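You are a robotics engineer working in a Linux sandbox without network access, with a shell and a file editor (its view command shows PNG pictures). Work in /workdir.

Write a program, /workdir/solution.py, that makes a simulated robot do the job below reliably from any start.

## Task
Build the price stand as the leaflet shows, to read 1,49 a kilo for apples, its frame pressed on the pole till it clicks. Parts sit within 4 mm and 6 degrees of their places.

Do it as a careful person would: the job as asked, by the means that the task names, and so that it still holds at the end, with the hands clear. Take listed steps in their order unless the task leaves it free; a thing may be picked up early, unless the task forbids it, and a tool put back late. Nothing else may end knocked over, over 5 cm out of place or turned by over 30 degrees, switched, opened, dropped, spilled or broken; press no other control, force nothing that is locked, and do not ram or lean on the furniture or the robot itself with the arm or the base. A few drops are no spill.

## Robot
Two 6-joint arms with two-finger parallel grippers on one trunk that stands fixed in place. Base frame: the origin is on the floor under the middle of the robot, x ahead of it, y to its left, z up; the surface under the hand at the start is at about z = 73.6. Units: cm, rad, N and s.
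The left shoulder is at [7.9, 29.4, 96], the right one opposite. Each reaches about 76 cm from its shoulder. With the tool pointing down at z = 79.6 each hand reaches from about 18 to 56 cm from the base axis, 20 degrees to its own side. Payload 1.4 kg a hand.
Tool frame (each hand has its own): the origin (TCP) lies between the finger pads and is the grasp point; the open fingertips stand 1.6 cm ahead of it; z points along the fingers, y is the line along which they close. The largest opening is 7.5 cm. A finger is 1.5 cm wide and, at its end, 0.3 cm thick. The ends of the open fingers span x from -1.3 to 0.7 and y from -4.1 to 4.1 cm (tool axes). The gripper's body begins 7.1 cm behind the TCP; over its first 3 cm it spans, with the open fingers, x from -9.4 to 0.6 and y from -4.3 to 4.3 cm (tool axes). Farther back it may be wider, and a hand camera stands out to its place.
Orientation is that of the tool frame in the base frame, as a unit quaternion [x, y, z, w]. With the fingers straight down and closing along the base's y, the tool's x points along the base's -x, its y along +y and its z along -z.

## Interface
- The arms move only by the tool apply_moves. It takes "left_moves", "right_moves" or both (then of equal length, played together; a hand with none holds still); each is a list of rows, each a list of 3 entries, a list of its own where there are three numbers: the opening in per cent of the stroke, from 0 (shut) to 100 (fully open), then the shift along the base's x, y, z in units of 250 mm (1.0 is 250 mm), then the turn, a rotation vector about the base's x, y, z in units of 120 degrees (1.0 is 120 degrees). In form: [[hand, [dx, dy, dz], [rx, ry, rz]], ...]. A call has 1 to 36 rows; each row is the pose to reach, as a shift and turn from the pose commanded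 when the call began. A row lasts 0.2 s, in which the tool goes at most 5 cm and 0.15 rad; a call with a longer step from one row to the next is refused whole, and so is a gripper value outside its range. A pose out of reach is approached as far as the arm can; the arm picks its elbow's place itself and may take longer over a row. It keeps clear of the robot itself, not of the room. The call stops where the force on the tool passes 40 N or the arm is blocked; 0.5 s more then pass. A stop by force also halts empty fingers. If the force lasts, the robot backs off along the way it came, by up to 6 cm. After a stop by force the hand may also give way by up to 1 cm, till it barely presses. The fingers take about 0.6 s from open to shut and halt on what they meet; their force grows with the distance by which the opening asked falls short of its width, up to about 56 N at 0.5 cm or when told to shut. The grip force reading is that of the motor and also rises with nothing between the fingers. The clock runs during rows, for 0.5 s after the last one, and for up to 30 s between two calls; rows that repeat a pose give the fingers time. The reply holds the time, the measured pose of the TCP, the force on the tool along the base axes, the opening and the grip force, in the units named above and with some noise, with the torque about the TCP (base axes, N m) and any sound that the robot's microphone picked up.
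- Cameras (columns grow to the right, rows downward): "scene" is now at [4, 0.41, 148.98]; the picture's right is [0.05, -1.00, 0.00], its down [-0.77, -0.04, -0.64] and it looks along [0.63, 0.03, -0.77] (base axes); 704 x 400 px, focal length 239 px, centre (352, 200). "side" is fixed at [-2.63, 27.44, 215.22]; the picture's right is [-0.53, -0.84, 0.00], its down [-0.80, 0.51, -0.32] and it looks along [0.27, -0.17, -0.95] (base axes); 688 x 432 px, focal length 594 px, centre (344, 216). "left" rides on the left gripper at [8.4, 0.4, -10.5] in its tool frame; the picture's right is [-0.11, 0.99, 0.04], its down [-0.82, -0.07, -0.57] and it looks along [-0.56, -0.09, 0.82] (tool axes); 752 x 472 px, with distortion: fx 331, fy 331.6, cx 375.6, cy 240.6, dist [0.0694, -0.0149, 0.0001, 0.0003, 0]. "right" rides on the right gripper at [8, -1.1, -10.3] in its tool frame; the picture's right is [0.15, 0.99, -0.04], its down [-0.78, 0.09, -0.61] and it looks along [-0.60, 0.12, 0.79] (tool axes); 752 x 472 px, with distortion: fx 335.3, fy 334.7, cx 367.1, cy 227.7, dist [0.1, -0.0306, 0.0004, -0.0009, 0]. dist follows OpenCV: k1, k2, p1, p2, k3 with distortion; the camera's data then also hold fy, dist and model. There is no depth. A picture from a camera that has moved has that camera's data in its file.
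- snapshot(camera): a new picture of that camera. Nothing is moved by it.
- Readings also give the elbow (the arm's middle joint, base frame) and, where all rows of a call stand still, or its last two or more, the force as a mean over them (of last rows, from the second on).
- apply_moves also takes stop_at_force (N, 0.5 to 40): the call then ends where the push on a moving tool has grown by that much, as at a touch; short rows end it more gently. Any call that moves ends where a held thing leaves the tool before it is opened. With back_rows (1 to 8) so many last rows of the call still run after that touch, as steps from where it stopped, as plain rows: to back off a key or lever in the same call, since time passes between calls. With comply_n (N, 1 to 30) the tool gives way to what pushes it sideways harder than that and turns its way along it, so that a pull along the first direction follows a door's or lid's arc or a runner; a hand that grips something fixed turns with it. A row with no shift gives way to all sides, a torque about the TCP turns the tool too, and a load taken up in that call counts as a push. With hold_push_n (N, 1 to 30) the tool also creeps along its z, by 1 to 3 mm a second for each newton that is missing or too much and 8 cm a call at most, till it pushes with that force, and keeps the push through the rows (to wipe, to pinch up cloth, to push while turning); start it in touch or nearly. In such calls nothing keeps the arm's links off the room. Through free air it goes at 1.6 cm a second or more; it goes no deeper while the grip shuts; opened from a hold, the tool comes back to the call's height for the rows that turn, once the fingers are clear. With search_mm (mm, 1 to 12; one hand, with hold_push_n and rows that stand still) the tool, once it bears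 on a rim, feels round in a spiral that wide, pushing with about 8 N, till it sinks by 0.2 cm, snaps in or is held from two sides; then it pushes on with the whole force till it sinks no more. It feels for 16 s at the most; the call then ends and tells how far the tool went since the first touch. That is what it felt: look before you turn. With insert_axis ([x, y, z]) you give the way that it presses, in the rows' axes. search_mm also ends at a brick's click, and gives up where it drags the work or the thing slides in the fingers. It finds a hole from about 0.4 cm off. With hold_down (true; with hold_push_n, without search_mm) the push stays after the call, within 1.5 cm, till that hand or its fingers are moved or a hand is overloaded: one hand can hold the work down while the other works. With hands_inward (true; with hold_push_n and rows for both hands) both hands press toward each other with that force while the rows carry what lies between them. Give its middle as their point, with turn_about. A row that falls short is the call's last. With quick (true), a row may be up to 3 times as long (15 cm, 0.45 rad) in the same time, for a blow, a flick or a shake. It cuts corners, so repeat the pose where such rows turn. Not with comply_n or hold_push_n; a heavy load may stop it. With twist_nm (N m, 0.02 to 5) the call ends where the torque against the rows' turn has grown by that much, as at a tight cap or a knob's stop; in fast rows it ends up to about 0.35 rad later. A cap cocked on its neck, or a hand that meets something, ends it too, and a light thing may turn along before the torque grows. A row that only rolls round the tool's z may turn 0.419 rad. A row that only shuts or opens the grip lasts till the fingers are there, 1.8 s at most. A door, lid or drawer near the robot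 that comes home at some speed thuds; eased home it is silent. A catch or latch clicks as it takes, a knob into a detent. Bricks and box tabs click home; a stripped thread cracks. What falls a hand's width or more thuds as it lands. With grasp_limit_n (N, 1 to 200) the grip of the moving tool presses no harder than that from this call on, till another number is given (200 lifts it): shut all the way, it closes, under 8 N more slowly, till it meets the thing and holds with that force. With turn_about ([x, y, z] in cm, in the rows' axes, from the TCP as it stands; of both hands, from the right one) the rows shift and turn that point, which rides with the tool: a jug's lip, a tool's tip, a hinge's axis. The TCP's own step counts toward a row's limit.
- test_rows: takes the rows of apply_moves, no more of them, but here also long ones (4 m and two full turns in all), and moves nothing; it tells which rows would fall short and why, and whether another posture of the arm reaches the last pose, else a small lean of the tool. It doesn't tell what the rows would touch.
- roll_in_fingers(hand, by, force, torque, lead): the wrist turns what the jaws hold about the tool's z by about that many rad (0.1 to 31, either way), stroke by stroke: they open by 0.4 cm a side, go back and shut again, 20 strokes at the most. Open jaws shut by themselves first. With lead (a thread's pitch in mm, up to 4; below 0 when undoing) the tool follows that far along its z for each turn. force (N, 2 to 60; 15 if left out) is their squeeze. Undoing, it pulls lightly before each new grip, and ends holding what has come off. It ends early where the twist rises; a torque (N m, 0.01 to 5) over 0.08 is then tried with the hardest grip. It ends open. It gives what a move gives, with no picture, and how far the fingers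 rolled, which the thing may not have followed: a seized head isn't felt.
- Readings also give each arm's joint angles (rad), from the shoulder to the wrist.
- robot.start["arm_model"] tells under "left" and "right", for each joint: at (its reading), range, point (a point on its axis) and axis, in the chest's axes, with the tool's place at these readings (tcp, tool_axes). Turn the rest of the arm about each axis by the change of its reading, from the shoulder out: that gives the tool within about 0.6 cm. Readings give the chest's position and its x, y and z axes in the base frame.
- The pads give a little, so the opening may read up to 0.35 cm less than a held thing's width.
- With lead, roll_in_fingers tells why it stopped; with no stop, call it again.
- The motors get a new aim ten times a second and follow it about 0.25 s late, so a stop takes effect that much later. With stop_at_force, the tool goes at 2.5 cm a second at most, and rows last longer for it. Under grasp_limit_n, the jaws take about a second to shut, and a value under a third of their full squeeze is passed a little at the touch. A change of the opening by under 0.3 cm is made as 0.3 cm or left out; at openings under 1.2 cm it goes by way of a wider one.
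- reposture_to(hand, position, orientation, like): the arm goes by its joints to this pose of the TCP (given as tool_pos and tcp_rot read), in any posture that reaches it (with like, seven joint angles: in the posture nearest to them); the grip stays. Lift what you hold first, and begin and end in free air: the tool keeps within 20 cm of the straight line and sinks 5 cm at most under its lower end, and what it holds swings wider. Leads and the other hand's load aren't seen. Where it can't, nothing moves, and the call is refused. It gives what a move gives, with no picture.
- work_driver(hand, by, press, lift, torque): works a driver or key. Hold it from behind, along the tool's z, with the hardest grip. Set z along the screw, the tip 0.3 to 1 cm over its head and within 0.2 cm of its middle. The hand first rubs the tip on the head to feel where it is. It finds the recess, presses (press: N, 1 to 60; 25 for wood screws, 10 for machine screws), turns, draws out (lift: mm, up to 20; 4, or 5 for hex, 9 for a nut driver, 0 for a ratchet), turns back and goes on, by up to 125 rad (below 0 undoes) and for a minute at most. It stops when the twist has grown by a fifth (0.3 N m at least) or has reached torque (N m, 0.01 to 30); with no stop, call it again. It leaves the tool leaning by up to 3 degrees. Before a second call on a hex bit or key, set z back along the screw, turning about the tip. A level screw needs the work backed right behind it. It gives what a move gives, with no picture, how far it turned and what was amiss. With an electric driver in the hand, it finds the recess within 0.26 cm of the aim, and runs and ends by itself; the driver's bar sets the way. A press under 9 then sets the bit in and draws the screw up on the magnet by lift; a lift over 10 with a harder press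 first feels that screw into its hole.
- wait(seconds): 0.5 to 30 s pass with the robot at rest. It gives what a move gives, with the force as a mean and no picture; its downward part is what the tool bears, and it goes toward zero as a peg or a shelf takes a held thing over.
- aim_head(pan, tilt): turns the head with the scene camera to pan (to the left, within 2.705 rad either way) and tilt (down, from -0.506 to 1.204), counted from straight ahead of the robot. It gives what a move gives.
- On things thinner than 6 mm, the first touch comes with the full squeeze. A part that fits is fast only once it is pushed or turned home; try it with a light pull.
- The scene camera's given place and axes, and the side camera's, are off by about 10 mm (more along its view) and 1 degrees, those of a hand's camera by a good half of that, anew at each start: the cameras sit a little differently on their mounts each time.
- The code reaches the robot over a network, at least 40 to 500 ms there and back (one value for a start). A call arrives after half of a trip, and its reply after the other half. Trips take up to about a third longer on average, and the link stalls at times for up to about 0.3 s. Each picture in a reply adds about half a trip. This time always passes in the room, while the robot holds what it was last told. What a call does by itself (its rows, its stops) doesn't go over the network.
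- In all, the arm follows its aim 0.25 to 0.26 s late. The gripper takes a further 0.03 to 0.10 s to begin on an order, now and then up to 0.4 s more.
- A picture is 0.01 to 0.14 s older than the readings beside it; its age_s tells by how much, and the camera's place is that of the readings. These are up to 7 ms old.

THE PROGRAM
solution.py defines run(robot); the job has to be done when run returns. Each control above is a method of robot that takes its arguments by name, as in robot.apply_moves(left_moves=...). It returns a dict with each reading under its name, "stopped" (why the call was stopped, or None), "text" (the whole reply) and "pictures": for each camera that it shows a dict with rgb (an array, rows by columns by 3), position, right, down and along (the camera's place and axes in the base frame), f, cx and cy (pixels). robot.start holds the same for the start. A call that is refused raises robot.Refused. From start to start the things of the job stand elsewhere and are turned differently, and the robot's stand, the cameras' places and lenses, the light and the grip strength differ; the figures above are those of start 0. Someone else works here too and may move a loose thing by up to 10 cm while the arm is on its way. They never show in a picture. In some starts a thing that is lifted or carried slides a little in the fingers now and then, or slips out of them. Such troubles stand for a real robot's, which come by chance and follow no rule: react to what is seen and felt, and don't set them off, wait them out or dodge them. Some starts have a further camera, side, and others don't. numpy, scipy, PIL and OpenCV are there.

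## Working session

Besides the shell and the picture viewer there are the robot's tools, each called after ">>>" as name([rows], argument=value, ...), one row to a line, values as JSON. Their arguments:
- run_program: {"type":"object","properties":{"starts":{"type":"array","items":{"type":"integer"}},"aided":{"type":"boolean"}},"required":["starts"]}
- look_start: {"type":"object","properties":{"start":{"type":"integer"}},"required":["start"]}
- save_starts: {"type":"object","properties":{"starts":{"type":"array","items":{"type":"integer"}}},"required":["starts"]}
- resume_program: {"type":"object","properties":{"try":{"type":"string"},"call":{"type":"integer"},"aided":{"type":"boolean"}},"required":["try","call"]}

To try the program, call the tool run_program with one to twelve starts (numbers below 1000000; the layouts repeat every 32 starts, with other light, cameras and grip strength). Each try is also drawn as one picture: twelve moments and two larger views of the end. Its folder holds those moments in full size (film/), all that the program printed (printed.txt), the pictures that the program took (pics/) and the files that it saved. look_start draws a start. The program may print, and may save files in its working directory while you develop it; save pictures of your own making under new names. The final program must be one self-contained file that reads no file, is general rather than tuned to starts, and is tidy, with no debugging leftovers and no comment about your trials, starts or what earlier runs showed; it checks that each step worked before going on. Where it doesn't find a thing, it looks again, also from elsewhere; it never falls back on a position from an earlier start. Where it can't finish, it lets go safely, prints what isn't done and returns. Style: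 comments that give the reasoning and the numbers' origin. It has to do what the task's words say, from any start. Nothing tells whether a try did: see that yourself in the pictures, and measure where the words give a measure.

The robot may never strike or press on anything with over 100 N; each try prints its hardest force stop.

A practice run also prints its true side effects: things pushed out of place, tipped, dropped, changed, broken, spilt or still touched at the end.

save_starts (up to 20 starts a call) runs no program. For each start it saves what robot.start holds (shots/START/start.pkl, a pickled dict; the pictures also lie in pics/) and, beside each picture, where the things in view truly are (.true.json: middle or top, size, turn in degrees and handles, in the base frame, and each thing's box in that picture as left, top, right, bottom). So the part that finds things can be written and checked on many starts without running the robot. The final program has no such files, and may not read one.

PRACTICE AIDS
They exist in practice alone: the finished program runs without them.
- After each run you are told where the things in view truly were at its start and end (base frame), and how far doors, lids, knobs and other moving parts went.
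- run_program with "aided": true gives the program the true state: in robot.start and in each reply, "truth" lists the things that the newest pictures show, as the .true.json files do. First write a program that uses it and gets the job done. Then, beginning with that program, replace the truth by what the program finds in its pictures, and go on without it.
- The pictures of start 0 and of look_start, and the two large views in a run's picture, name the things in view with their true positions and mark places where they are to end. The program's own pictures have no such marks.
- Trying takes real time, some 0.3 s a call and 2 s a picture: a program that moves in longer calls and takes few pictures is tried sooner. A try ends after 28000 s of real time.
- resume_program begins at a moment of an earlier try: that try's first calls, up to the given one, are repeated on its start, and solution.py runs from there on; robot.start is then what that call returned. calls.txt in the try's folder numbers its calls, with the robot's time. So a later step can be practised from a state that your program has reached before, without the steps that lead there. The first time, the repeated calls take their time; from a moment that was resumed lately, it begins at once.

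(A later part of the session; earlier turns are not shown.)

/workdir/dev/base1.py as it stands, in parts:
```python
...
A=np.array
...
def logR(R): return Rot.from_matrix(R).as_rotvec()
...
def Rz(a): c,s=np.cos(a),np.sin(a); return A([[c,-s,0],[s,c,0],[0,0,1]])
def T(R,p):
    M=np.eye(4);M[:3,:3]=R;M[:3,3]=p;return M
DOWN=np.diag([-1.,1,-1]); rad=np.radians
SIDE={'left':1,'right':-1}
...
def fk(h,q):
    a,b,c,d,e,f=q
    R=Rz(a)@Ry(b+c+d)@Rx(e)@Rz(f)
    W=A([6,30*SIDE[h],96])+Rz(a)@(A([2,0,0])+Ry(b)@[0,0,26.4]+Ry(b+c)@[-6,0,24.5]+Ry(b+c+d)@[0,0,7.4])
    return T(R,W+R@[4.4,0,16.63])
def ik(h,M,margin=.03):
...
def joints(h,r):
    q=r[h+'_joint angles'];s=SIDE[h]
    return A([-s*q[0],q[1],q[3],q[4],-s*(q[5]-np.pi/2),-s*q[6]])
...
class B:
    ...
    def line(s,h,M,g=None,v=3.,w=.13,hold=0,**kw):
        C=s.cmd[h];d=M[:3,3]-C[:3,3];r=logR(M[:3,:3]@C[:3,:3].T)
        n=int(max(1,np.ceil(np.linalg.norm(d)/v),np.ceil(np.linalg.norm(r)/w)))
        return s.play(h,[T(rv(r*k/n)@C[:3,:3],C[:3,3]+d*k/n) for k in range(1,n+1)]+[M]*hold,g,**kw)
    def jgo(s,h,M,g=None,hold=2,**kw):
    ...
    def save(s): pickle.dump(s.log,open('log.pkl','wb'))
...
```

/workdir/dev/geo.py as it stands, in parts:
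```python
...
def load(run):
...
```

View /workdir/pics/m.png

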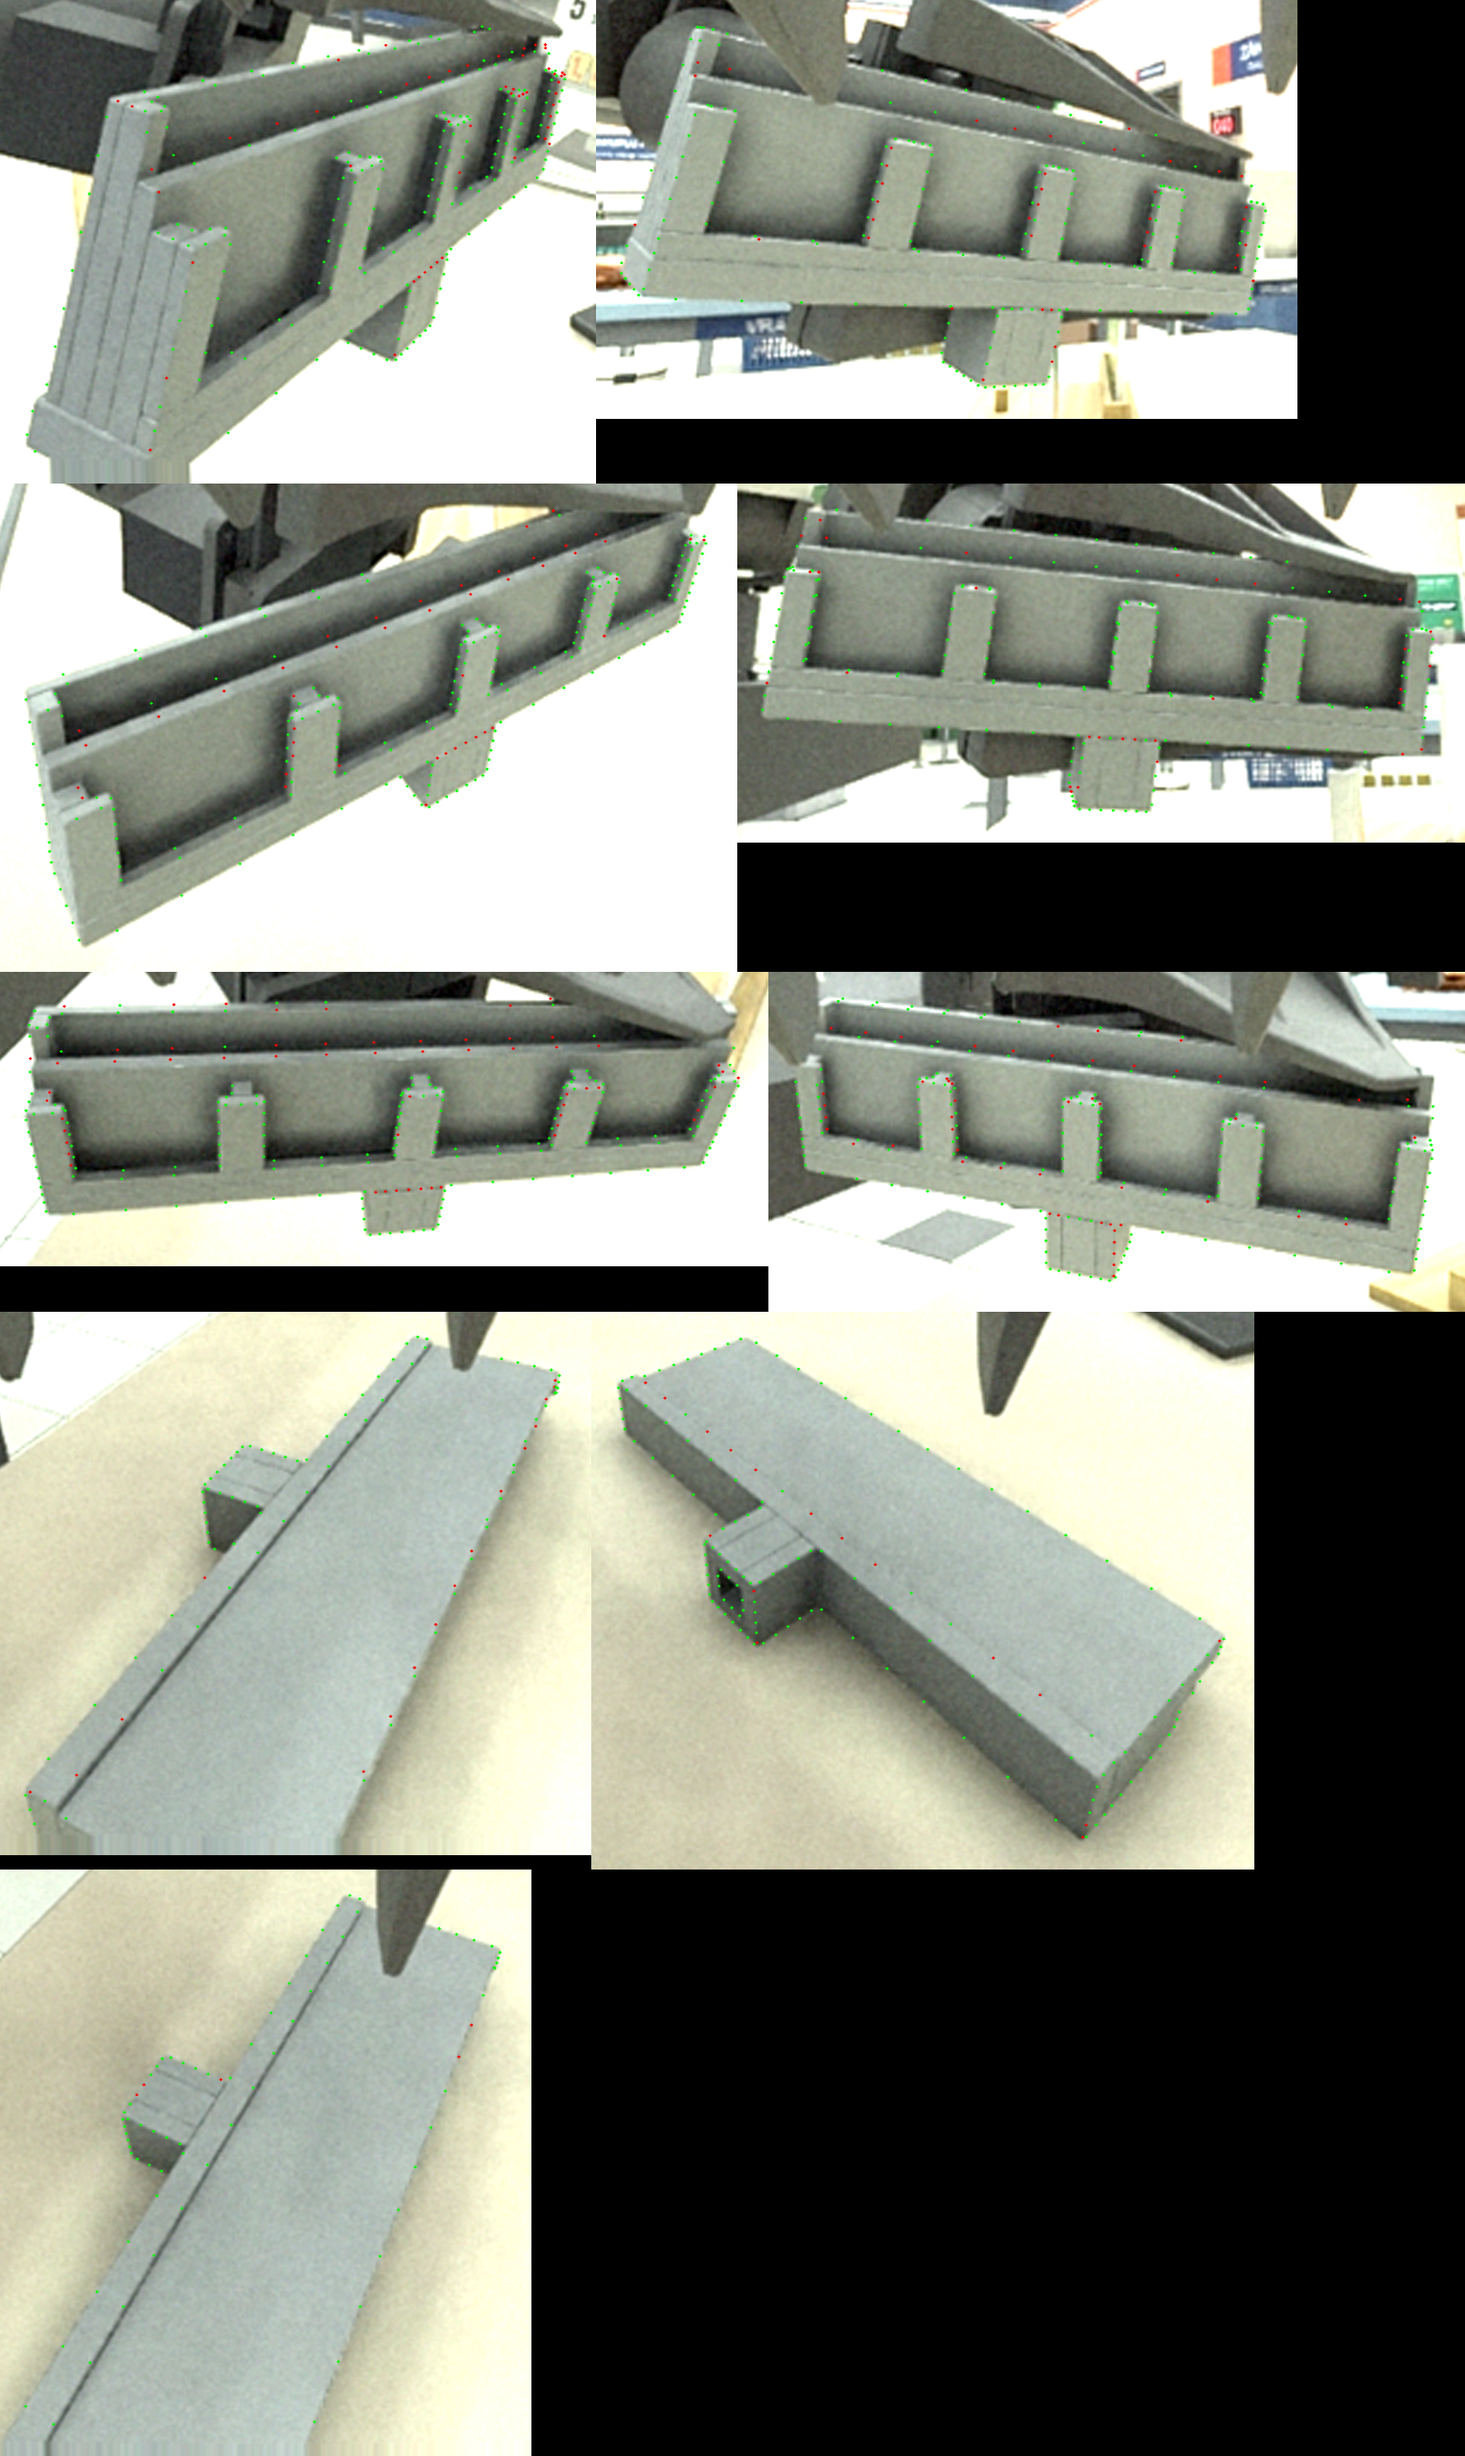

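```bash
cd /workdir; cat > dev/stiff.py <<'E'
exec(open('dev/base1.py').read())
import glob
def jac(h,q):
    M=fk(h,q);J=np.zeros((6,6))
    for j in range(6):
        d=q.copy();d[j]+=1e-5;N=fk(h,d);J[:,j]=np.r_[(N[:3,3]-M[:3,3])/100,logR(N[:3,:3]@M[:3,:3].T)]/1e-5
    return J
for run in('009','008','007'):
  L=pickle.load(open(glob.glob(f'runs/{run}_*')[0]+'/log.pkl','rb'))
  for hh in SIDE:
    E=[];U=[];D=[]
    for l in L:
        if l[0]=='go' and l[2]==hh:
            r,h=l[1],l[2];q=joints(h,r);qc=ik(h,l[3],-1)
            if qc is None or np.abs(qc-q).max()<.003: continue
            E.append(qc-q);U.append(jac(h,q).T@np.r_[r[h+'_ft_force'],r[h+'_moment']]);D.append(fk(h,q)[:3,3]-r[h+'_tool_pos'])
    if len(E)<10: continue
    E=A(E);U=A(U);print(run,hh,len(E),'fk-pos',np.round(np.mean(D,0),3),np.round(np.std(D,0),3))
    for j in range(6):
        k=np.polyfit(E[:,j],U[:,j],1);print('  ',j,np.round(k,2),'res',np.round(np.std(U[:,j]-np.polyval(k,E[:,j])),2),'e pct',np.round(1000*np.percentile(E[:,j],[3,20,50,80,97])))
E
python3 dev/stiff.py
cat dev/base1.py > solution.py; cat >> solution.py <<'E'
def run(robot):
    b=B(robot);h='left'
    M=T(Rz(rad(-30))@DOWN,[36,9,88]);b.jgo(h,M);q0=ik(h,M)
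    def goq(q,hold=0):
        b.line(h,fk(h,q),hold=hold,quiet=True)
        return joints(h,b.last)
    for j in range(5):
        out=[];b.line(h,fk(h,q0),hold=2,quiet=True);m0=joints(h,b.last);p=[]
        for d in [.02]+list(np.arange(.03,.08,.002)):
            q=q0.copy();q[j]+=d;m=goq(q);out.append(m-m0);p.append(b.last['left_tool_pos'])
        out=A(out)*1000;print(j,out[:,j].round().astype(int).tolist(),'others range',np.ptp(out,axis=0).round().tolist());print('   mm',(10*np.linalg.norm(np.diff(p,axis=0),axis=1)).round(1).tolist())
        w=[robot.wait(seconds=s)['left_tool_pos'] for s in(.5,2,10)];print('   wait',p[-1],w)
    b.save()
E
```

```text
009 left 187 fk-pos [0.009 0.02  0.002] [0.025 0.026 0.027]
   0 [-13.78  -0.02] res 0.17 e pct [-8.  6.  6.  6. 10.]
   1 [-8.96  0.13] res 0.33 e pct [-35.  14.  16.  16.  23.]
   2 [-39.9    0.33] res 0.36 e pct [-16. -11.   8.  10.  12.]
   3 [-11.63   0.23] res 0.33 e pct [-28. -17. -13.  15.  21.]
   4 [-2.64  0.05] res 0.09 e pct [-19.  -4.  -2.  16.  22.]
   5 [-1.94 -0.  ] res 0.03 e pct [-14.  11.  11.  11.  16.]
008 left 12 fk-pos [-0.007  0.001  0.   ] [0.024 0.04  0.02 ]
   0 [-32.88  -0.18] res 0.28 e pct [-11. -10.  -9.  -7.   4.]
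   1 [-23.86   0.64] res 0.44 e pct [-30.  23.  28.  30.  30.]
   2 [-13.78   0.36] res 0.55 e pct [-38. -22.  -6.   7.  11.]
   3 [-14.21   0.27] res 0.44 e pct [-41. -23. -14.  -5.  30.]
   4 [ 5.14 -0.1 ] res 0.11 e pct [-18.   6.  12.  12.  16.]
   5 [-4.38 -0.05] res 0.07 e pct [-17.  -8.   7.  16.  18.]
008 right 25 fk-pos [0.002 0.007 0.021] [0.025 0.022 0.031]
   0 [-22.33  -0.12] res 0.42 e pct [-8. -5. -0.  6. 12.]
   1 [5.97 0.25] res 0.29 e pct [-34. -27.  15.  31.  59.]
   2 [-31.1    0.24] res 0.66 e pct [-35. -27. -13.  17.  38.]
   3 [14.57  0.19] res 0.55 e pct [-41. -20.  15.  27.  63.]
   4 [-1.75  0.06] res 0.16 e pct [-21. -19.  18.  30.  72.]
   5 [-1.38 -0.01] res 0.1 e pct [-57. -13.  -0.  12.  17.]
007 right 14 fk-pos [0.001 0.001 0.01 ] [0.017 0.033 0.025]
   0 [-28.12  -0.12] res 0.3 e pct [-18.  -8.  -3.   5.  16.]
   1 [-5.48 -0.24] res 0.5 e pct [-62. -40. -29.  25.  41.]
   2 [-34.74   0.11] res 0.45 e pct [-23. -18.  12.  17.  42.]
   3 [15.12  0.22] res 0.57 e pct [-63. -36.  -9.   1.  21.]
   4 [-0.66  0.01] res 0.13 e pct [-47. -24. -11.  13.  19.]
   5 [ 1.34 -0.  ] res 0.08 e pct [-30. -11.  -4.   9.  17.]
```

>>> run_program(starts=[0], aided=true)

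```text
start 0: the program ran to its end; ended at 180 s after 151 calls; force stops 0; side effects: none; picture: runs/010_start0/film.png
truly, at the start (base frame, cm): price stand foot middle [42.3, 10.0, 75.1], turned -28.0 degrees; square pole middle [40.8, 26.0, 78.7], turned -90.0 degrees; figure one tile middle [43.0, -27.5, 77.4], turned -76.0 degrees; figure four tile middle [50.2, -25.8, 77.4], turned -76.0 degrees; figure nine tile middle [39.7, -14.1, 77.4], turned -76.0 degrees; kilo tile middle [48.1, -11.6, 77.4], turned -85.0 degrees; apple card middle [44.3, 40.0, 80.6], turned -87.0 degrees; price frame middle [35.9, 45.5, 75.6], turned -48.0 degrees; parts board middle [40.2, 36.9, 75.2], turned -87.0 degrees; leaflet middle [66.5, 15.3, 86.9], turned -84.0 degrees; figure seven tile middle [41.3, -20.8, 77.4], turned -76.0 degrees; tile rack middle [45.0, -19.9, 74.9], turned -76.0 degrees; figure six tile middle [48.6, -19.0, 77.4], turned -76.0 degrees
truly, at the end (base frame, cm): price stand foot middle [42.3, 10.0, 75.1], turned -28.0 degrees; square pole middle [40.8, 26.0, 78.7], turned -90.0 degrees; figure one tile middle [43.0, -27.5, 77.4], turned -76.0 degrees; figure four tile middle [50.2, -25.8, 77.4], turned -76.0 degrees; figure nine tile middle [39.7, -14.1, 77.4], turned -76.0 degrees; kilo tile middle [48.1, -11.6, 77.4], turned -85.0 degrees; apple card middle [44.3, 40.0, 80.6], turned -87.0 degrees; price frame middle [35.9, 45.5, 75.6], turned -48.0 degrees; figure seven tile middle [41.3, -20.8, 77.4], turned -76.0 degrees; parts board middle [40.2, 36.9, 75.2], turned -87.0 degrees; leaflet middle [66.5, 15.3, 86.9], turned -84.0 degrees; figure six tile middle [48.6, -19.0, 77.4], turned -76.0 degrees; tile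 rack middle [45.0, -19.9, 74.9], turned -76.0 degrees
left go [36.  9. 88.] err [-0.78  0.48  0.51] [0.7 1.2 1.1] F [-3.4, 2.4, -0.5] w 7.51 None t 1.8
0 [6, 18, 18, 20, 25, 25, 25, 30, 30, 30, 34, 35, 35, 40, 40, 42, 46, 49, 53, 56, 58, 60, 61, 61, 61, 61] others range [55.0, 2.0, 2.0, 7.0, 2.0, 11.0]
   mm [4.4, 0.1, 0.3, 1.9, 0.0, 0.4, 1.8, 0.2, 0.0, 0.8, 0.7, 0.1, 2.0, 0.3, 1.1, 1.2, 1.4, 1.4, 1.0, 0.6, 0.8, 0.4, 0.1, 0.5, 0.1]
   wait [36.74, 11.24, 88.44] [[36.74, 11.24, 88.44], [36.74, 11.24, 88.44], [36.74, 11.24, 88.44]]
1 [14, 23, 25, 25, 28, 30, 30, 32, 35, 41, 41, 41, 46, 46, 53, 51, 51, 56, 56, 58, 62, 62, 69, 69, 69, 69] others range [2.0, 55.0, 2.0, 5.0, 2.0, 2.0]
   mm [3.0, 0.3, 0.5, 1.3, 0.9, 0.4, 0.3, 1.2, 1.5, 0.0, 0.1, 2.0, 0.1, 2.2, 0.0, 0.2, 1.6, 0.1, 0.4, 1.4, 0.0, 2.3, 0.1, 0.1, 0.4]
   wait [35.12, 9.65, 86.11] [[35.12, 9.65, 86.11], [35.12, 9.65, 86.11], [35.12, 9.65, 86.11]]
2 [0, 7, 9, 7, 15, 19, 19, 19, 24, 26, 28, 31, 31, 31, 31, 42, 42, 40, 42, 47, 50, 50, 52, 56, 61, 66] others range [2.0, 10.0, 66.0, 5.0, 2.0, 2.0]
   mm [1.9, 0.3, 0.0, 2.9, 0.9, 0.1, 0.0, 1.5, 1.1, 0.7, 0.6, 0.1, 0.1, 0.0, 3.3, 0.0, 0.1, 0.0, 2.3, 1.4, 0.1, 0.4, 0.9, 1.9, 1.1]
   wait [33.77, 10.65, 85.78] [[33.78, 10.64, 85.78], [33.78, 10.64, 85.78], [33.78, 10.64, 85.78]]
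3 [2, 2, 5, 5, 4, 4, 4, 4, 5, 5, 5, 11, 9, 9, 9, 11, 11, 19, 19, 18, 18, 23, 23, 23, 28, 28] others range [0.0, 5.0, 2.0, 26.0, 2.0, 0.0]
   mm [0.2, 0.4, 0.1, 0.0, 0.1, 0.0, 0.2, 0.2, 0.1, 0.0, 1.6, 0.1, 0.1, 0.1, 0.2, 0.0, 1.7, 0.1, 0.1, 0.8, 1.0, 0.2, 0.0, 1.1, 0.2]
   wait [34.81, 9.93, 87.19] [[34.81, 9.93, 87.2], [34.81, 9.93, 87.2], [34.81, 9.93, 87.2]]
4 [1, 8, 8, 8, 8, 14, 14, 14, 19, 21, 21, 26, 26, 26, 31, 33, 33, 38, 38, 38, 42, 43, 43, 47, 49, 49] others range [2.0, 0.0, 2.0, 6.0, 48.0, 2.0]
   mm [1.6, 0.3, 0.0, 0.1, 0.6, 0.1, 0.1, 0.7, 0.1, 0.0, 1.1, 0.1, 0.0, 0.9, 0.1, 0.1, 1.0, 0.0, 0.0, 0.6, 0.1, 0.1, 0.6, 0.1, 0.3]
   wait [35.06, 8.76, 87.03] [[35.01, 8.65, 87.05], [35.01, 8.65, 87.05], [35.01, 8.65, 87.05]]
```

```bash
cd /workdir; ls; ls dev src runs; cat src/a_geom.py; cat src/c_vision.py
```

```text
dev
pics
runs
shots
solution.py
src
start0
tab.py
tab2.py
dev:
base0.py
base1.py
bundle.py
crop.py
fing0.py
fing1.py
fing2.py
geo.py
geo_foot.py
geo_frame.py
kin.py
mont.py
scales.json
stiff.py

runs:
002_start1
004_start0
006_start7
007_start7
008_start7
009_start0
010_start0

src:
a_geom.py
c_vision.py
import cv2
import numpy as np
from scipy.spatial.transform import Rotation

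# ------------------------------------------------------------------ geometry
# Lengths are in cm, angles in rad, and a pose is a 4 x 4 matrix.

rad = np.radians
norm = np.linalg.norm
UP = np.array([0.0, 0.0, 1.0])


def vec(*x):
    return np.array(x, float)


def unit(v):
    return np.asarray(v, float) / max(norm(v), 1e-12)


def rot(v):
    return cv2.Rodrigues(np.asarray(v, float))[0]


def rotvec(R):
    return Rotation.from_matrix(R).as_rotvec()


def rx(a):
    c, s = np.cos(a), np.sin(a)
    return np.array([[1, 0, 0], [0, c, -s], [0, s, c]])


def ry(a):
    c, s = np.cos(a), np.sin(a)
    return np.array([[c, 0, s], [0, 1, 0], [-s, 0, c]])


def rz(a):
    c, s = np.cos(a), np.sin(a)
    return np.array([[c, -s, 0], [s, c, 0], [0, 0, 1]])


def pose(R=None, p=(0, 0, 0)):
    M = np.eye(4)
    if R is not None:
        M[:3, :3] = R
    M[:3, 3] = p
    return M


def shift(*p):
    return pose(None, p)


def inv(M):
    return pose(M[:3, :3].T, -M[:3, :3].T @ M[:3, 3])


def apply(M, points):
    return np.asarray(points, float) @ M[:3, :3].T + M[:3, 3]


def squared_up(R):
    """The rotation nearest to a matrix of rounded axes."""
    U, _, V = np.linalg.svd(R)
    return U @ V


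def twist(M):
    """Shift and rotation vector of a pose as six numbers."""
    return np.r_[M[:3, 3], rotvec(M[:3, :3])]


def untwist(x):
    return pose(rot(x[3:]), x[:3])


def between(A, B, k):
    """The pose the fraction k of the straight way from A to B."""
    turn = rotvec(B[:3, :3] @ A[:3, :3].T)
    return pose(rot(k * turn) @ A[:3, :3], A[:3, 3] + k * (B[:3, 3] - A[:3, 3]))


def apart(A, B):
    """Distance and angle between two poses."""
    return norm(A[:3, 3] - B[:3, 3]), norm(rotvec(A[:3, :3].T @ B[:3, :3]))


def yaw_of(M):
    return np.arctan2(M[1, 0], M[0, 0])


def wrap(a, period=2 * np.pi):
    return (a + period / 2) % period - period / 2


def skew(v):
    return np.array([[0, -v[2], v[1]], [v[2], 0, -v[0]], [-v[1], v[0], 0]])


def adjoint(M):
    """Carries a small shift and turn from M's axes into those of its parent."""
    R = M[:3, :3]
    return np.block([[R, skew(M[:3, 3]) @ R], [np.zeros((3, 3)), R]])


# ------------------------------------------------------------- edge fitting

class Shape:
    """A rigid thing made of boxes (x0, x1, y0, y1, z0, z1, rounding), with
    points along the edges that the boxes really form together."""

    def __init__(self, boxes, scale=1.0, step=0.4):
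        boxes = np.array(boxes, float) * scale
        self.lo, self.hi = boxes[:, 0:6:2], boxes[:, 1:6:2]
        eye, found = np.eye(3), []
        for k, (lo, hi) in enumerate(zip(self.lo, self.hi)):
            for a in range(3):
                b, c = (a + 1) % 3, (a + 2) % 3
                length = hi[a] - lo[a]
                # Long edges are sampled thinly, so that short ones count too.
                n = int(np.ceil(min(length / step, 2.2 * np.sqrt(length / step))))
                for sb, sc in ((-1, -1), (-1, 1), (1, -1), (1, 1)):
                    u = np.tile((1 + sb * eye[b] + sc * eye[c]) / 2, (n, 1))
                    u[:, a] = (np.arange(n) + 0.5) / n
                    found.append(np.c_[np.full(n, k), u,
                                       np.tile(np.r_[eye[a], sb * eye[b], sc * eye[c]], (n, 1))])
        found = np.vstack(found)
        k, u = found[:, 0].astype(int), found[:, 1:4]
        points = self.lo[k] + u * (self.hi[k] - self.lo[k])
        n1, n2 = found[:, 7:10], found[:, 10:13]
        # An outer edge has solid in one of the four quadrants round it only.
        keep = ~np.any([self.holds(points + 0.02 * (i * n1 + j * n2))
                        for i, j in ((1, 1), (1, -1), (-1, 1))], axis=0)
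        self.box, self.u = k[keep], u[keep]
        self.points, self.tangents = points[keep], found[keep, 4:7]
        self.n1, self.n2, self.round = n1[keep], n2[keep], boxes[k[keep], 6]
        self.middle = (self.lo.min(0) + self.hi.max(0)) / 2

    def holds(self, points):
        p = points[:, None]
        return np.any(np.all((p > self.lo) & (p < self.hi), axis=2), axis=1)

    def hides(self, eye, points, margin=0.0):
        """Which of the points lie behind the boxes, seen from the eye."""
        ray = points - eye
        ray = np.where(np.abs(ray) < 1e-9, 1e-9, ray)[:, None]
        a, b = (self.lo - margin - eye) / ray, (self.hi + margin - eye) / ray
        enter, leave = np.minimum(a, b).max(2), np.maximum(a, b).min(2)
        return np.any((enter < leave) & (enter < 1) & (leave > 0), axis=1)

    def edges(self, eye):
        """Visible edge points, their tangents, weights and numbers. An outline
        lies where the line of sight grazes the rounding; a crease between two
        visible faces is fainter and counts less."""
        sight = eye - self.points
        sight /= norm(sight, axis=1)[:, None]
        f1, f2 = np.sum(sight * self.n1, 1), np.sum(sight * self.n2, 1)
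        outline = (f1 > 0) != (f2 > 0)
        both = self.n1 + self.n2
        out = np.abs(f2)[:, None] * self.n1 + np.abs(f1)[:, None] * self.n2
        out = np.where(outline[:, None], out, both)
        out /= np.maximum(norm(out, axis=1), 1e-9)[:, None]
        points = self.points + self.round[:, None] * (out - both)
        i = np.flatnonzero(outline | (np.minimum(f1, f2) > 0.12))
        i = i[~self.hides(eye, self.points[i] + 0.01 * both[i])]
        weight = np.where(outline[i], 1.0, np.where(self.round[i] > 0.1, 0.1, 0.5))
        return points[i], self.tangents[i], weight, i


class Outline:
    """Polylines in space that are always in plain view."""

    def __init__(self, lines, step=0.15):
        parts = []
        for line in lines:
            for a, b in zip(line, line[1:]):
                n = int(np.clip(norm(b - a) / step, 2, 14))
                t = (np.arange(n)[:, None] + 1) / (n + 1)
                parts.append(np.c_[a + t * (b - a), np.tile(unit(b - a), (n, 1))])
        self.points, self.tangents = np.hsplit(np.vstack(parts), 2)
        self.middle = self.points.mean(0)

    def hides(self, eye, points, margin=0.0):
        return np.zeros(len(points), bool)

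    def edges(self, eye):
        return self.points, self.tangents, np.ones(len(self.points)), np.arange(len(self.points))


class View:
    """A picture freed of distortion, with its gradients and a mask of what
    may be used. `camera` is the pose that the readings give for it."""

    def __init__(self, picture, camera=None):
        self.focal = vec(picture["f"], picture.get("fy", picture["f"]))
        self.centre = vec(picture["cx"], picture["cy"])
        self.rgb = np.ascontiguousarray(picture["rgb"])
        self.height, self.width = self.rgb.shape[:2]
        self.free = np.zeros((self.height, self.width), np.uint8)
        self.free[3:-3, 3:-3] = 1
        if "dist" in picture:
            K = np.eye(3)
            K[[0, 1], [0, 1]], K[:2, 2] = self.focal, self.centre
            maps = cv2.initUndistortRectifyMap(K, np.asarray(picture["dist"], float), None, K,
                                               (self.width, self.height), cv2.CV_32FC1)
            self.rgb = cv2.remap(self.rgb, *maps, cv2.INTER_CUBIC, borderMode=cv2.BORDER_REPLICATE)
            self.free = cv2.remap(self.free, *maps, cv2.INTER_NEAREST)
        axes = np.stack([picture[k] for k in ("right", "down", "along")], axis=1)
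        self.camera = pose(squared_up(axes), picture["position"]) if camera is None else camera
        # Gradients are taken relative to the local brightness, so that edges on
        # dark parts count, whatever the exposure.
        image = cv2.GaussianBlur(self.rgb.astype(np.float32), (0, 0), 0.6)
        level = cv2.GaussianBlur(image.mean(2), (0, 0), 5)[..., None] + 0.25 * image.mean()
        self.gx = cv2.Sobel(image, cv2.CV_32F, 1, 0) / (8 * level)
        self.gy = cv2.Sobel(image, cv2.CV_32F, 0, 1) / (8 * level)
        self.maps = {}

    def project(self, points):
        """Pixels of points given in the camera's axes."""
        return points[..., :2] / np.maximum(points[..., 2:], 0.5) * self.focal + self.centre

    def rays(self, pixels):
        flat = (np.asarray(pixels, float) - self.centre) / self.focal
        return np.concatenate([flat, np.ones_like(flat[..., :1])], axis=-1)

    def usable(self, pixels):
        x = np.clip(np.round(pixels[..., 0]), 0, self.width - 1).astype(int)
        y = np.clip(np.round(pixels[..., 1]), 0, self.height - 1).astype(int)
        return self.free[y, x] > 0

    def sample(self, image, pixels):
        pixels = pixels.astype(np.float32)
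        return cv2.remap(image, pixels[..., 0], pixels[..., 1], cv2.INTER_LINEAR)

    def profile(self, pixels, normals, reach):
        """Edge strength along each normal, in half pixels out to the reach."""
        steps = np.arange(-2 * reach - 1, 2 * reach + 2) / 2
        along = np.c_[-normals[:, 1], normals[:, 0]]
        line = pixels[:, None] + steps[None, :, None] * normals[:, None]
        gx, gy = (sum(self.sample(g, line + k * along[:, None]) for k in (-1.5, 0, 1.5)) / 3
                  for g in (self.gx, self.gy))
        nx, ny = normals[:, 0, None, None], normals[:, 1, None, None]
        across, askew = norm(gx * nx + gy * ny, axis=2), norm(gy * nx - gx * ny, axis=2)
        return steps, np.maximum(across - askew, 0) * self.usable(line)

    def edge_maps(self, spread):
        """For 12 directions, how well an edge within `spread` px matches."""
        if spread not in self.maps:
            gx, gy = (cv2.GaussianBlur(g, (0, 0), 0.8) for g in (self.gx, self.gy))
            xx, xy, yy = (gx * gx).sum(2), (gx * gy).sum(2), (gy * gy).sum(2)
            size, angle = np.sqrt(xx + yy), np.arctan2(2 * xy, xx - yy) / 2
            good = size ** 2 / (size ** 2 + (2 * EDGE) ** 2) * self.free
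            maps = []
            for k in range(12):
                m = good * np.exp(-(wrap(angle - k * np.pi / 12, np.pi) / 0.25) ** 2)
                m = cv2.dilate(m.astype(np.float32), np.ones((spread | 1, spread | 1), np.uint8))
                m = cv2.GaussianBlur(m, (0, 0), spread / 2)
                maps.append(np.where(self.free > 0, m, 0.2).astype(np.float32))
            self.maps[spread] = np.stack(maps)
        return self.maps[spread]


EDGE = 0.025    # relative gradient of a faint but real edge; grain stays under half of it


class Fit:
    """Least squares over the poses of cameras and things. Edges seen in the
    pictures and soft ties between poses (what the readings say) pull on them."""

    def __init__(self):
        self.poses, self.fixed = {"base": np.eye(4)}, {"base"}
        self.views, self.bodies, self.ties, self.blocks = {}, {}, [], []
        self.found, self.covariance = {}, None

    def add(self, name, M, fixed=False):
        self.poses[name] = M.copy()
        if fixed:
            self.fixed.add(name)

    def add_view(self, name, view, M, sigma=None):
        self.views[name] = view
        self.add(name, M, fixed=sigma is None)
        if sigma is not None:
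            self.tie("base", name, sigma)

    def add_body(self, name, shape, M, sigma=None, on=None, views=None):
        """A thing to look for. With `on` it rides rigidly on that other pose."""
        self.bodies[name] = (shape, on or name, inv(self.poses[on]) @ M if on else np.eye(4), views)
        if not on:
            self.add(name, M, fixed=sigma is None)
            if sigma is not None:
                self.tie("base", name, sigma)

    def add_block(self, shape, M, margin, on="base", views=None):
        """A thing that only hides others."""
        self.blocks.append((shape, on, inv(self.poses[on]) @ M, margin, views))

    def tie(self, a, b, sigma, relative=None, at=None):
        """Holds b near its pose relative to a: sigma is three lengths and three
        angles, in b's axes or in those of the pose `at` that rides on b."""
        relative = inv(self.poses[a]) @ self.poses[b] if relative is None else relative
        weight = np.diag(1 / np.asarray(sigma, float))
        self.ties.append((a, b, inv(relative), weight if at is None else weight @ adjoint(inv(at))))

    def place(self, name):
        if name in self.bodies:
            return self.poses[self.bodies[name][1]] @ self.bodies[name][2]
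        return self.poses[name]

    def visible(self, v, name, M=None):
        """Edge points of a body in a view: in its carrier's and the camera's
        axes, pixels, normals, weights and numbers."""
        view, camera = self.views[v], self.poses[v]
        shape, _, offset, _ = self.bodies[name]
        M = self.place(name) if M is None else M
        points, tangents, weight, index = shape.edges(apply(inv(M), camera[:3, 3]))
        seen = inv(camera) @ M
        local = apply(seen, points)
        pixels = view.project(local)
        step = view.project(local + 0.05 * tangents @ seen[:3, :3].T) - pixels
        length = norm(step, axis=1)
        # An edge that points almost at the camera has no direction in the picture.
        keep = view.usable(pixels) & (local[:, 2] > 2) & (length * local[:, 2] > 0.0125 * view.focal[0])
        others = [(b[0], self.place(n), 0.04) for n, b in self.bodies.items()
                  if n != name and (b[3] is None or v in b[3])]
        others += [(b[0], self.poses[b[1]] @ b[2], b[3]) for b in self.blocks if b[4] is None or v in b[4]]
        for other, at, margin in others:
            i = np.flatnonzero(keep)
            into = inv(at)
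            keep[i] = ~other.hides(apply(into, camera[:3, 3]), apply(into @ M, points[i]), margin)
        normals = np.c_[-step[:, 1], step[:, 0]] / np.maximum(length, 1e-9)[:, None]
        return [x[keep] for x in (apply(offset, points), local, pixels, normals, weight, index)]

    def match(self, reach):
        """Pairs each visible edge point with the likeliest edge on its normal."""
        self.found = {}
        for v, view in self.views.items():
            for name, (_, _, _, views) in self.bodies.items():
                if views is not None and v not in views:
                    continue
                points, _, pixels, normals, weight, index = self.visible(v, name)
                if not len(points):
                    continue
                steps, s = view.profile(pixels, normals, reach)
                peak = (s[:, 1:-1] >= s[:, :-2]) & (s[:, 1:-1] > s[:, 2:]) & (s[:, 1:-1] > 0.4 * EDGE)
                good = s[:, 1:-1] / (s[:, 1:-1] + 2 * EDGE)
                k = np.argmax(peak * good * np.exp(-(steps[1:-1] / reach) ** 2), axis=1)
                i = np.arange(len(k))
                a, b, c = s[i, k], s[i, k + 1], s[i, k + 2]
                offset = steps[k + 1] + np.clip((a - c) / np.minimum(a - 2 * b + c, -1e-9), -1, 1) / 4
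                strength = peak[i, k] * b ** 2 / (b ** 2 + EDGE ** 2)
                self.found[v, name] = dict(points=points, normals=normals, weight=weight, index=index,
                                           target=pixels + offset[:, None] * normals,
                                           strength=strength, miss=-offset)

    def solve(self, reaches=(6, 4, 3, 2, 2)):
        names = [n for n in self.poses if n not in self.fixed]
        slot = {n: slice(6 * i, 6 * i + 6) for i, n in enumerate(names)}
        for reach in reaches:
            self.match(reach)
            for soft in (reach / 2, reach / 3, reach / 4):
                H, g = 1e-6 * np.eye(6 * len(names)), np.zeros(6 * len(names))
                for residual, jacobians in self.terms(soft):
                    jacobians = [(slot[n], J) for n, J in jacobians if n in slot]
                    for i, Ji in jacobians:
                        g[i] += Ji.T @ residual
                        for j, Jj in jacobians:
                            H[i, j] += Ji.T @ Jj
                step = -np.linalg.solve(H, g)
                for n in names:
                    self.poses[n] = self.poses[n] @ untwist(step[slot[n]])
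        self.slot, self.covariance = slot, np.linalg.inv(H)
        return self

    def terms(self, soft):
        for a, b, back, weight in self.ties:
            relative = inv(self.poses[a]) @ self.poses[b]
            yield weight @ twist(back @ relative), [(b, weight), (a, -weight @ adjoint(inv(relative)))]
        for (v, name), m in self.found.items():
            view, carrier = self.views[v], self.bodies[name][1]
            seen = inv(self.poses[v]) @ self.poses[carrier]
            local = apply(seen, m["points"])
            m["miss"] = np.sum((view.project(local) - m["target"]) * m["normals"], axis=1)
            # Neighbouring points err alike, so each counts as if 1 px uncertain.
            w = np.sqrt(m["weight"] * m["strength"]) / (1 + (m["miss"] / (1.5 * soft)) ** 2)
            z = np.maximum(local[:, 2:], 0.5)
            d = m["normals"] * view.focal / z
            d = np.c_[d, -np.sum(d * local[:, :2], axis=1) / z[:, 0]] * w[:, None]
            e = d @ seen[:3, :3]
            yield w * m["miss"], [(v, -np.c_[d, np.cross(local, d)]),
                                  (carrier, np.c_[e, np.cross(m["points"], e)])]

    def quality(self, name=None, view=None):
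        """Share of the visible edge points that have an edge within about a
        pixel, and their weighted number."""
        ms = [m for (v, n), m in self.found.items() if name in (None, n) and view in (None, v)]
        total = sum(m["weight"].sum() for m in ms)
        hits = sum(np.sum(m["weight"] * m["strength"] * np.exp(-m["miss"] ** 2)) for m in ms)
        return hits / max(total, 8), total


def search(fit, v, names, tries, reach, spread=5, best=4):
    """Coarse search for the camera's true pose. Each try (a shift and turn of
    the camera) is slid across the picture; the slide then becomes a turn."""
    view, start = fit.views[v], fit.poses[v]
    maps, hits = view.edge_maps(spread), []
    grid = np.arange(-reach, reach + 1, max(spread // 2, 1))
    for change in tries:
        fit.poses[v] = start @ change
        seen = [fit.visible(v, n) for n in names]
        pixels, normals, weight = (np.concatenate([s[k] for s in seen]) for k in (2, 3, 4))
        if len(pixels) < 8:
            continue
        every = len(pixels) // 200 + 1
        pixels, normals, weight = pixels[::every], normals[::every], weight[::every]
        k = np.round(np.arctan2(normals[:, 1], normals[:, 0]) * 12 / np.pi).astype(int) % 12
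        # A turn of the camera moves the picture's rim farther than its middle.
        gain = 1 + view.rays(pixels)[:, :2] ** 2
        x = np.clip(pixels[:, :1] + gain[:, :1] * grid + 0.5, 0, view.width - 1).astype(int)
        y = np.clip(pixels[:, 1:] + gain[:, 1:] * grid + 0.5, 0, view.height - 1).astype(int)
        score = np.tensordot(weight / weight.sum(), maps[k[:, None, None], y[:, :, None], x[:, None, :]], 1)
        score -= 0.05 * (grid[:, None] ** 2 + grid ** 2) / reach ** 2
        peaks = np.argwhere(score >= cv2.dilate(score, np.ones((5, 5))))
        for i, j in sorted(peaks, key=lambda p: -score[p[0], p[1]])[:2]:
            turn = rot([grid[i] / view.focal[1], -grid[j] / view.focal[0], 0])
            hits.append((score[i, j], fit.poses[v] @ pose(turn)))
    fit.poses[v] = start
    return [M for _, M in sorted(hits, key=lambda h: -h[0])[:best]]


def best_of(fit, starts, reaches=(6, 4, 3, 2), names=(None,)):
    """Solves the fit from several sets of first guesses and keeps the best."""
    origin, results = dict(fit.poses), []
    for guess in starts or [{}]:
        fit.poses = {**origin, **guess}
        fit.solve(reaches)
        strain = sum(r @ r for (r, _), _ in zip(fit.terms(1), fit.ties))
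        results.append((np.mean([fit.quality(n)[0] for n in names]) - 0.003 * strain, dict(fit.poses)))
    fit.poses = max(results, key=lambda r: r[0])[1]
    return fit.solve((2, 2))
```

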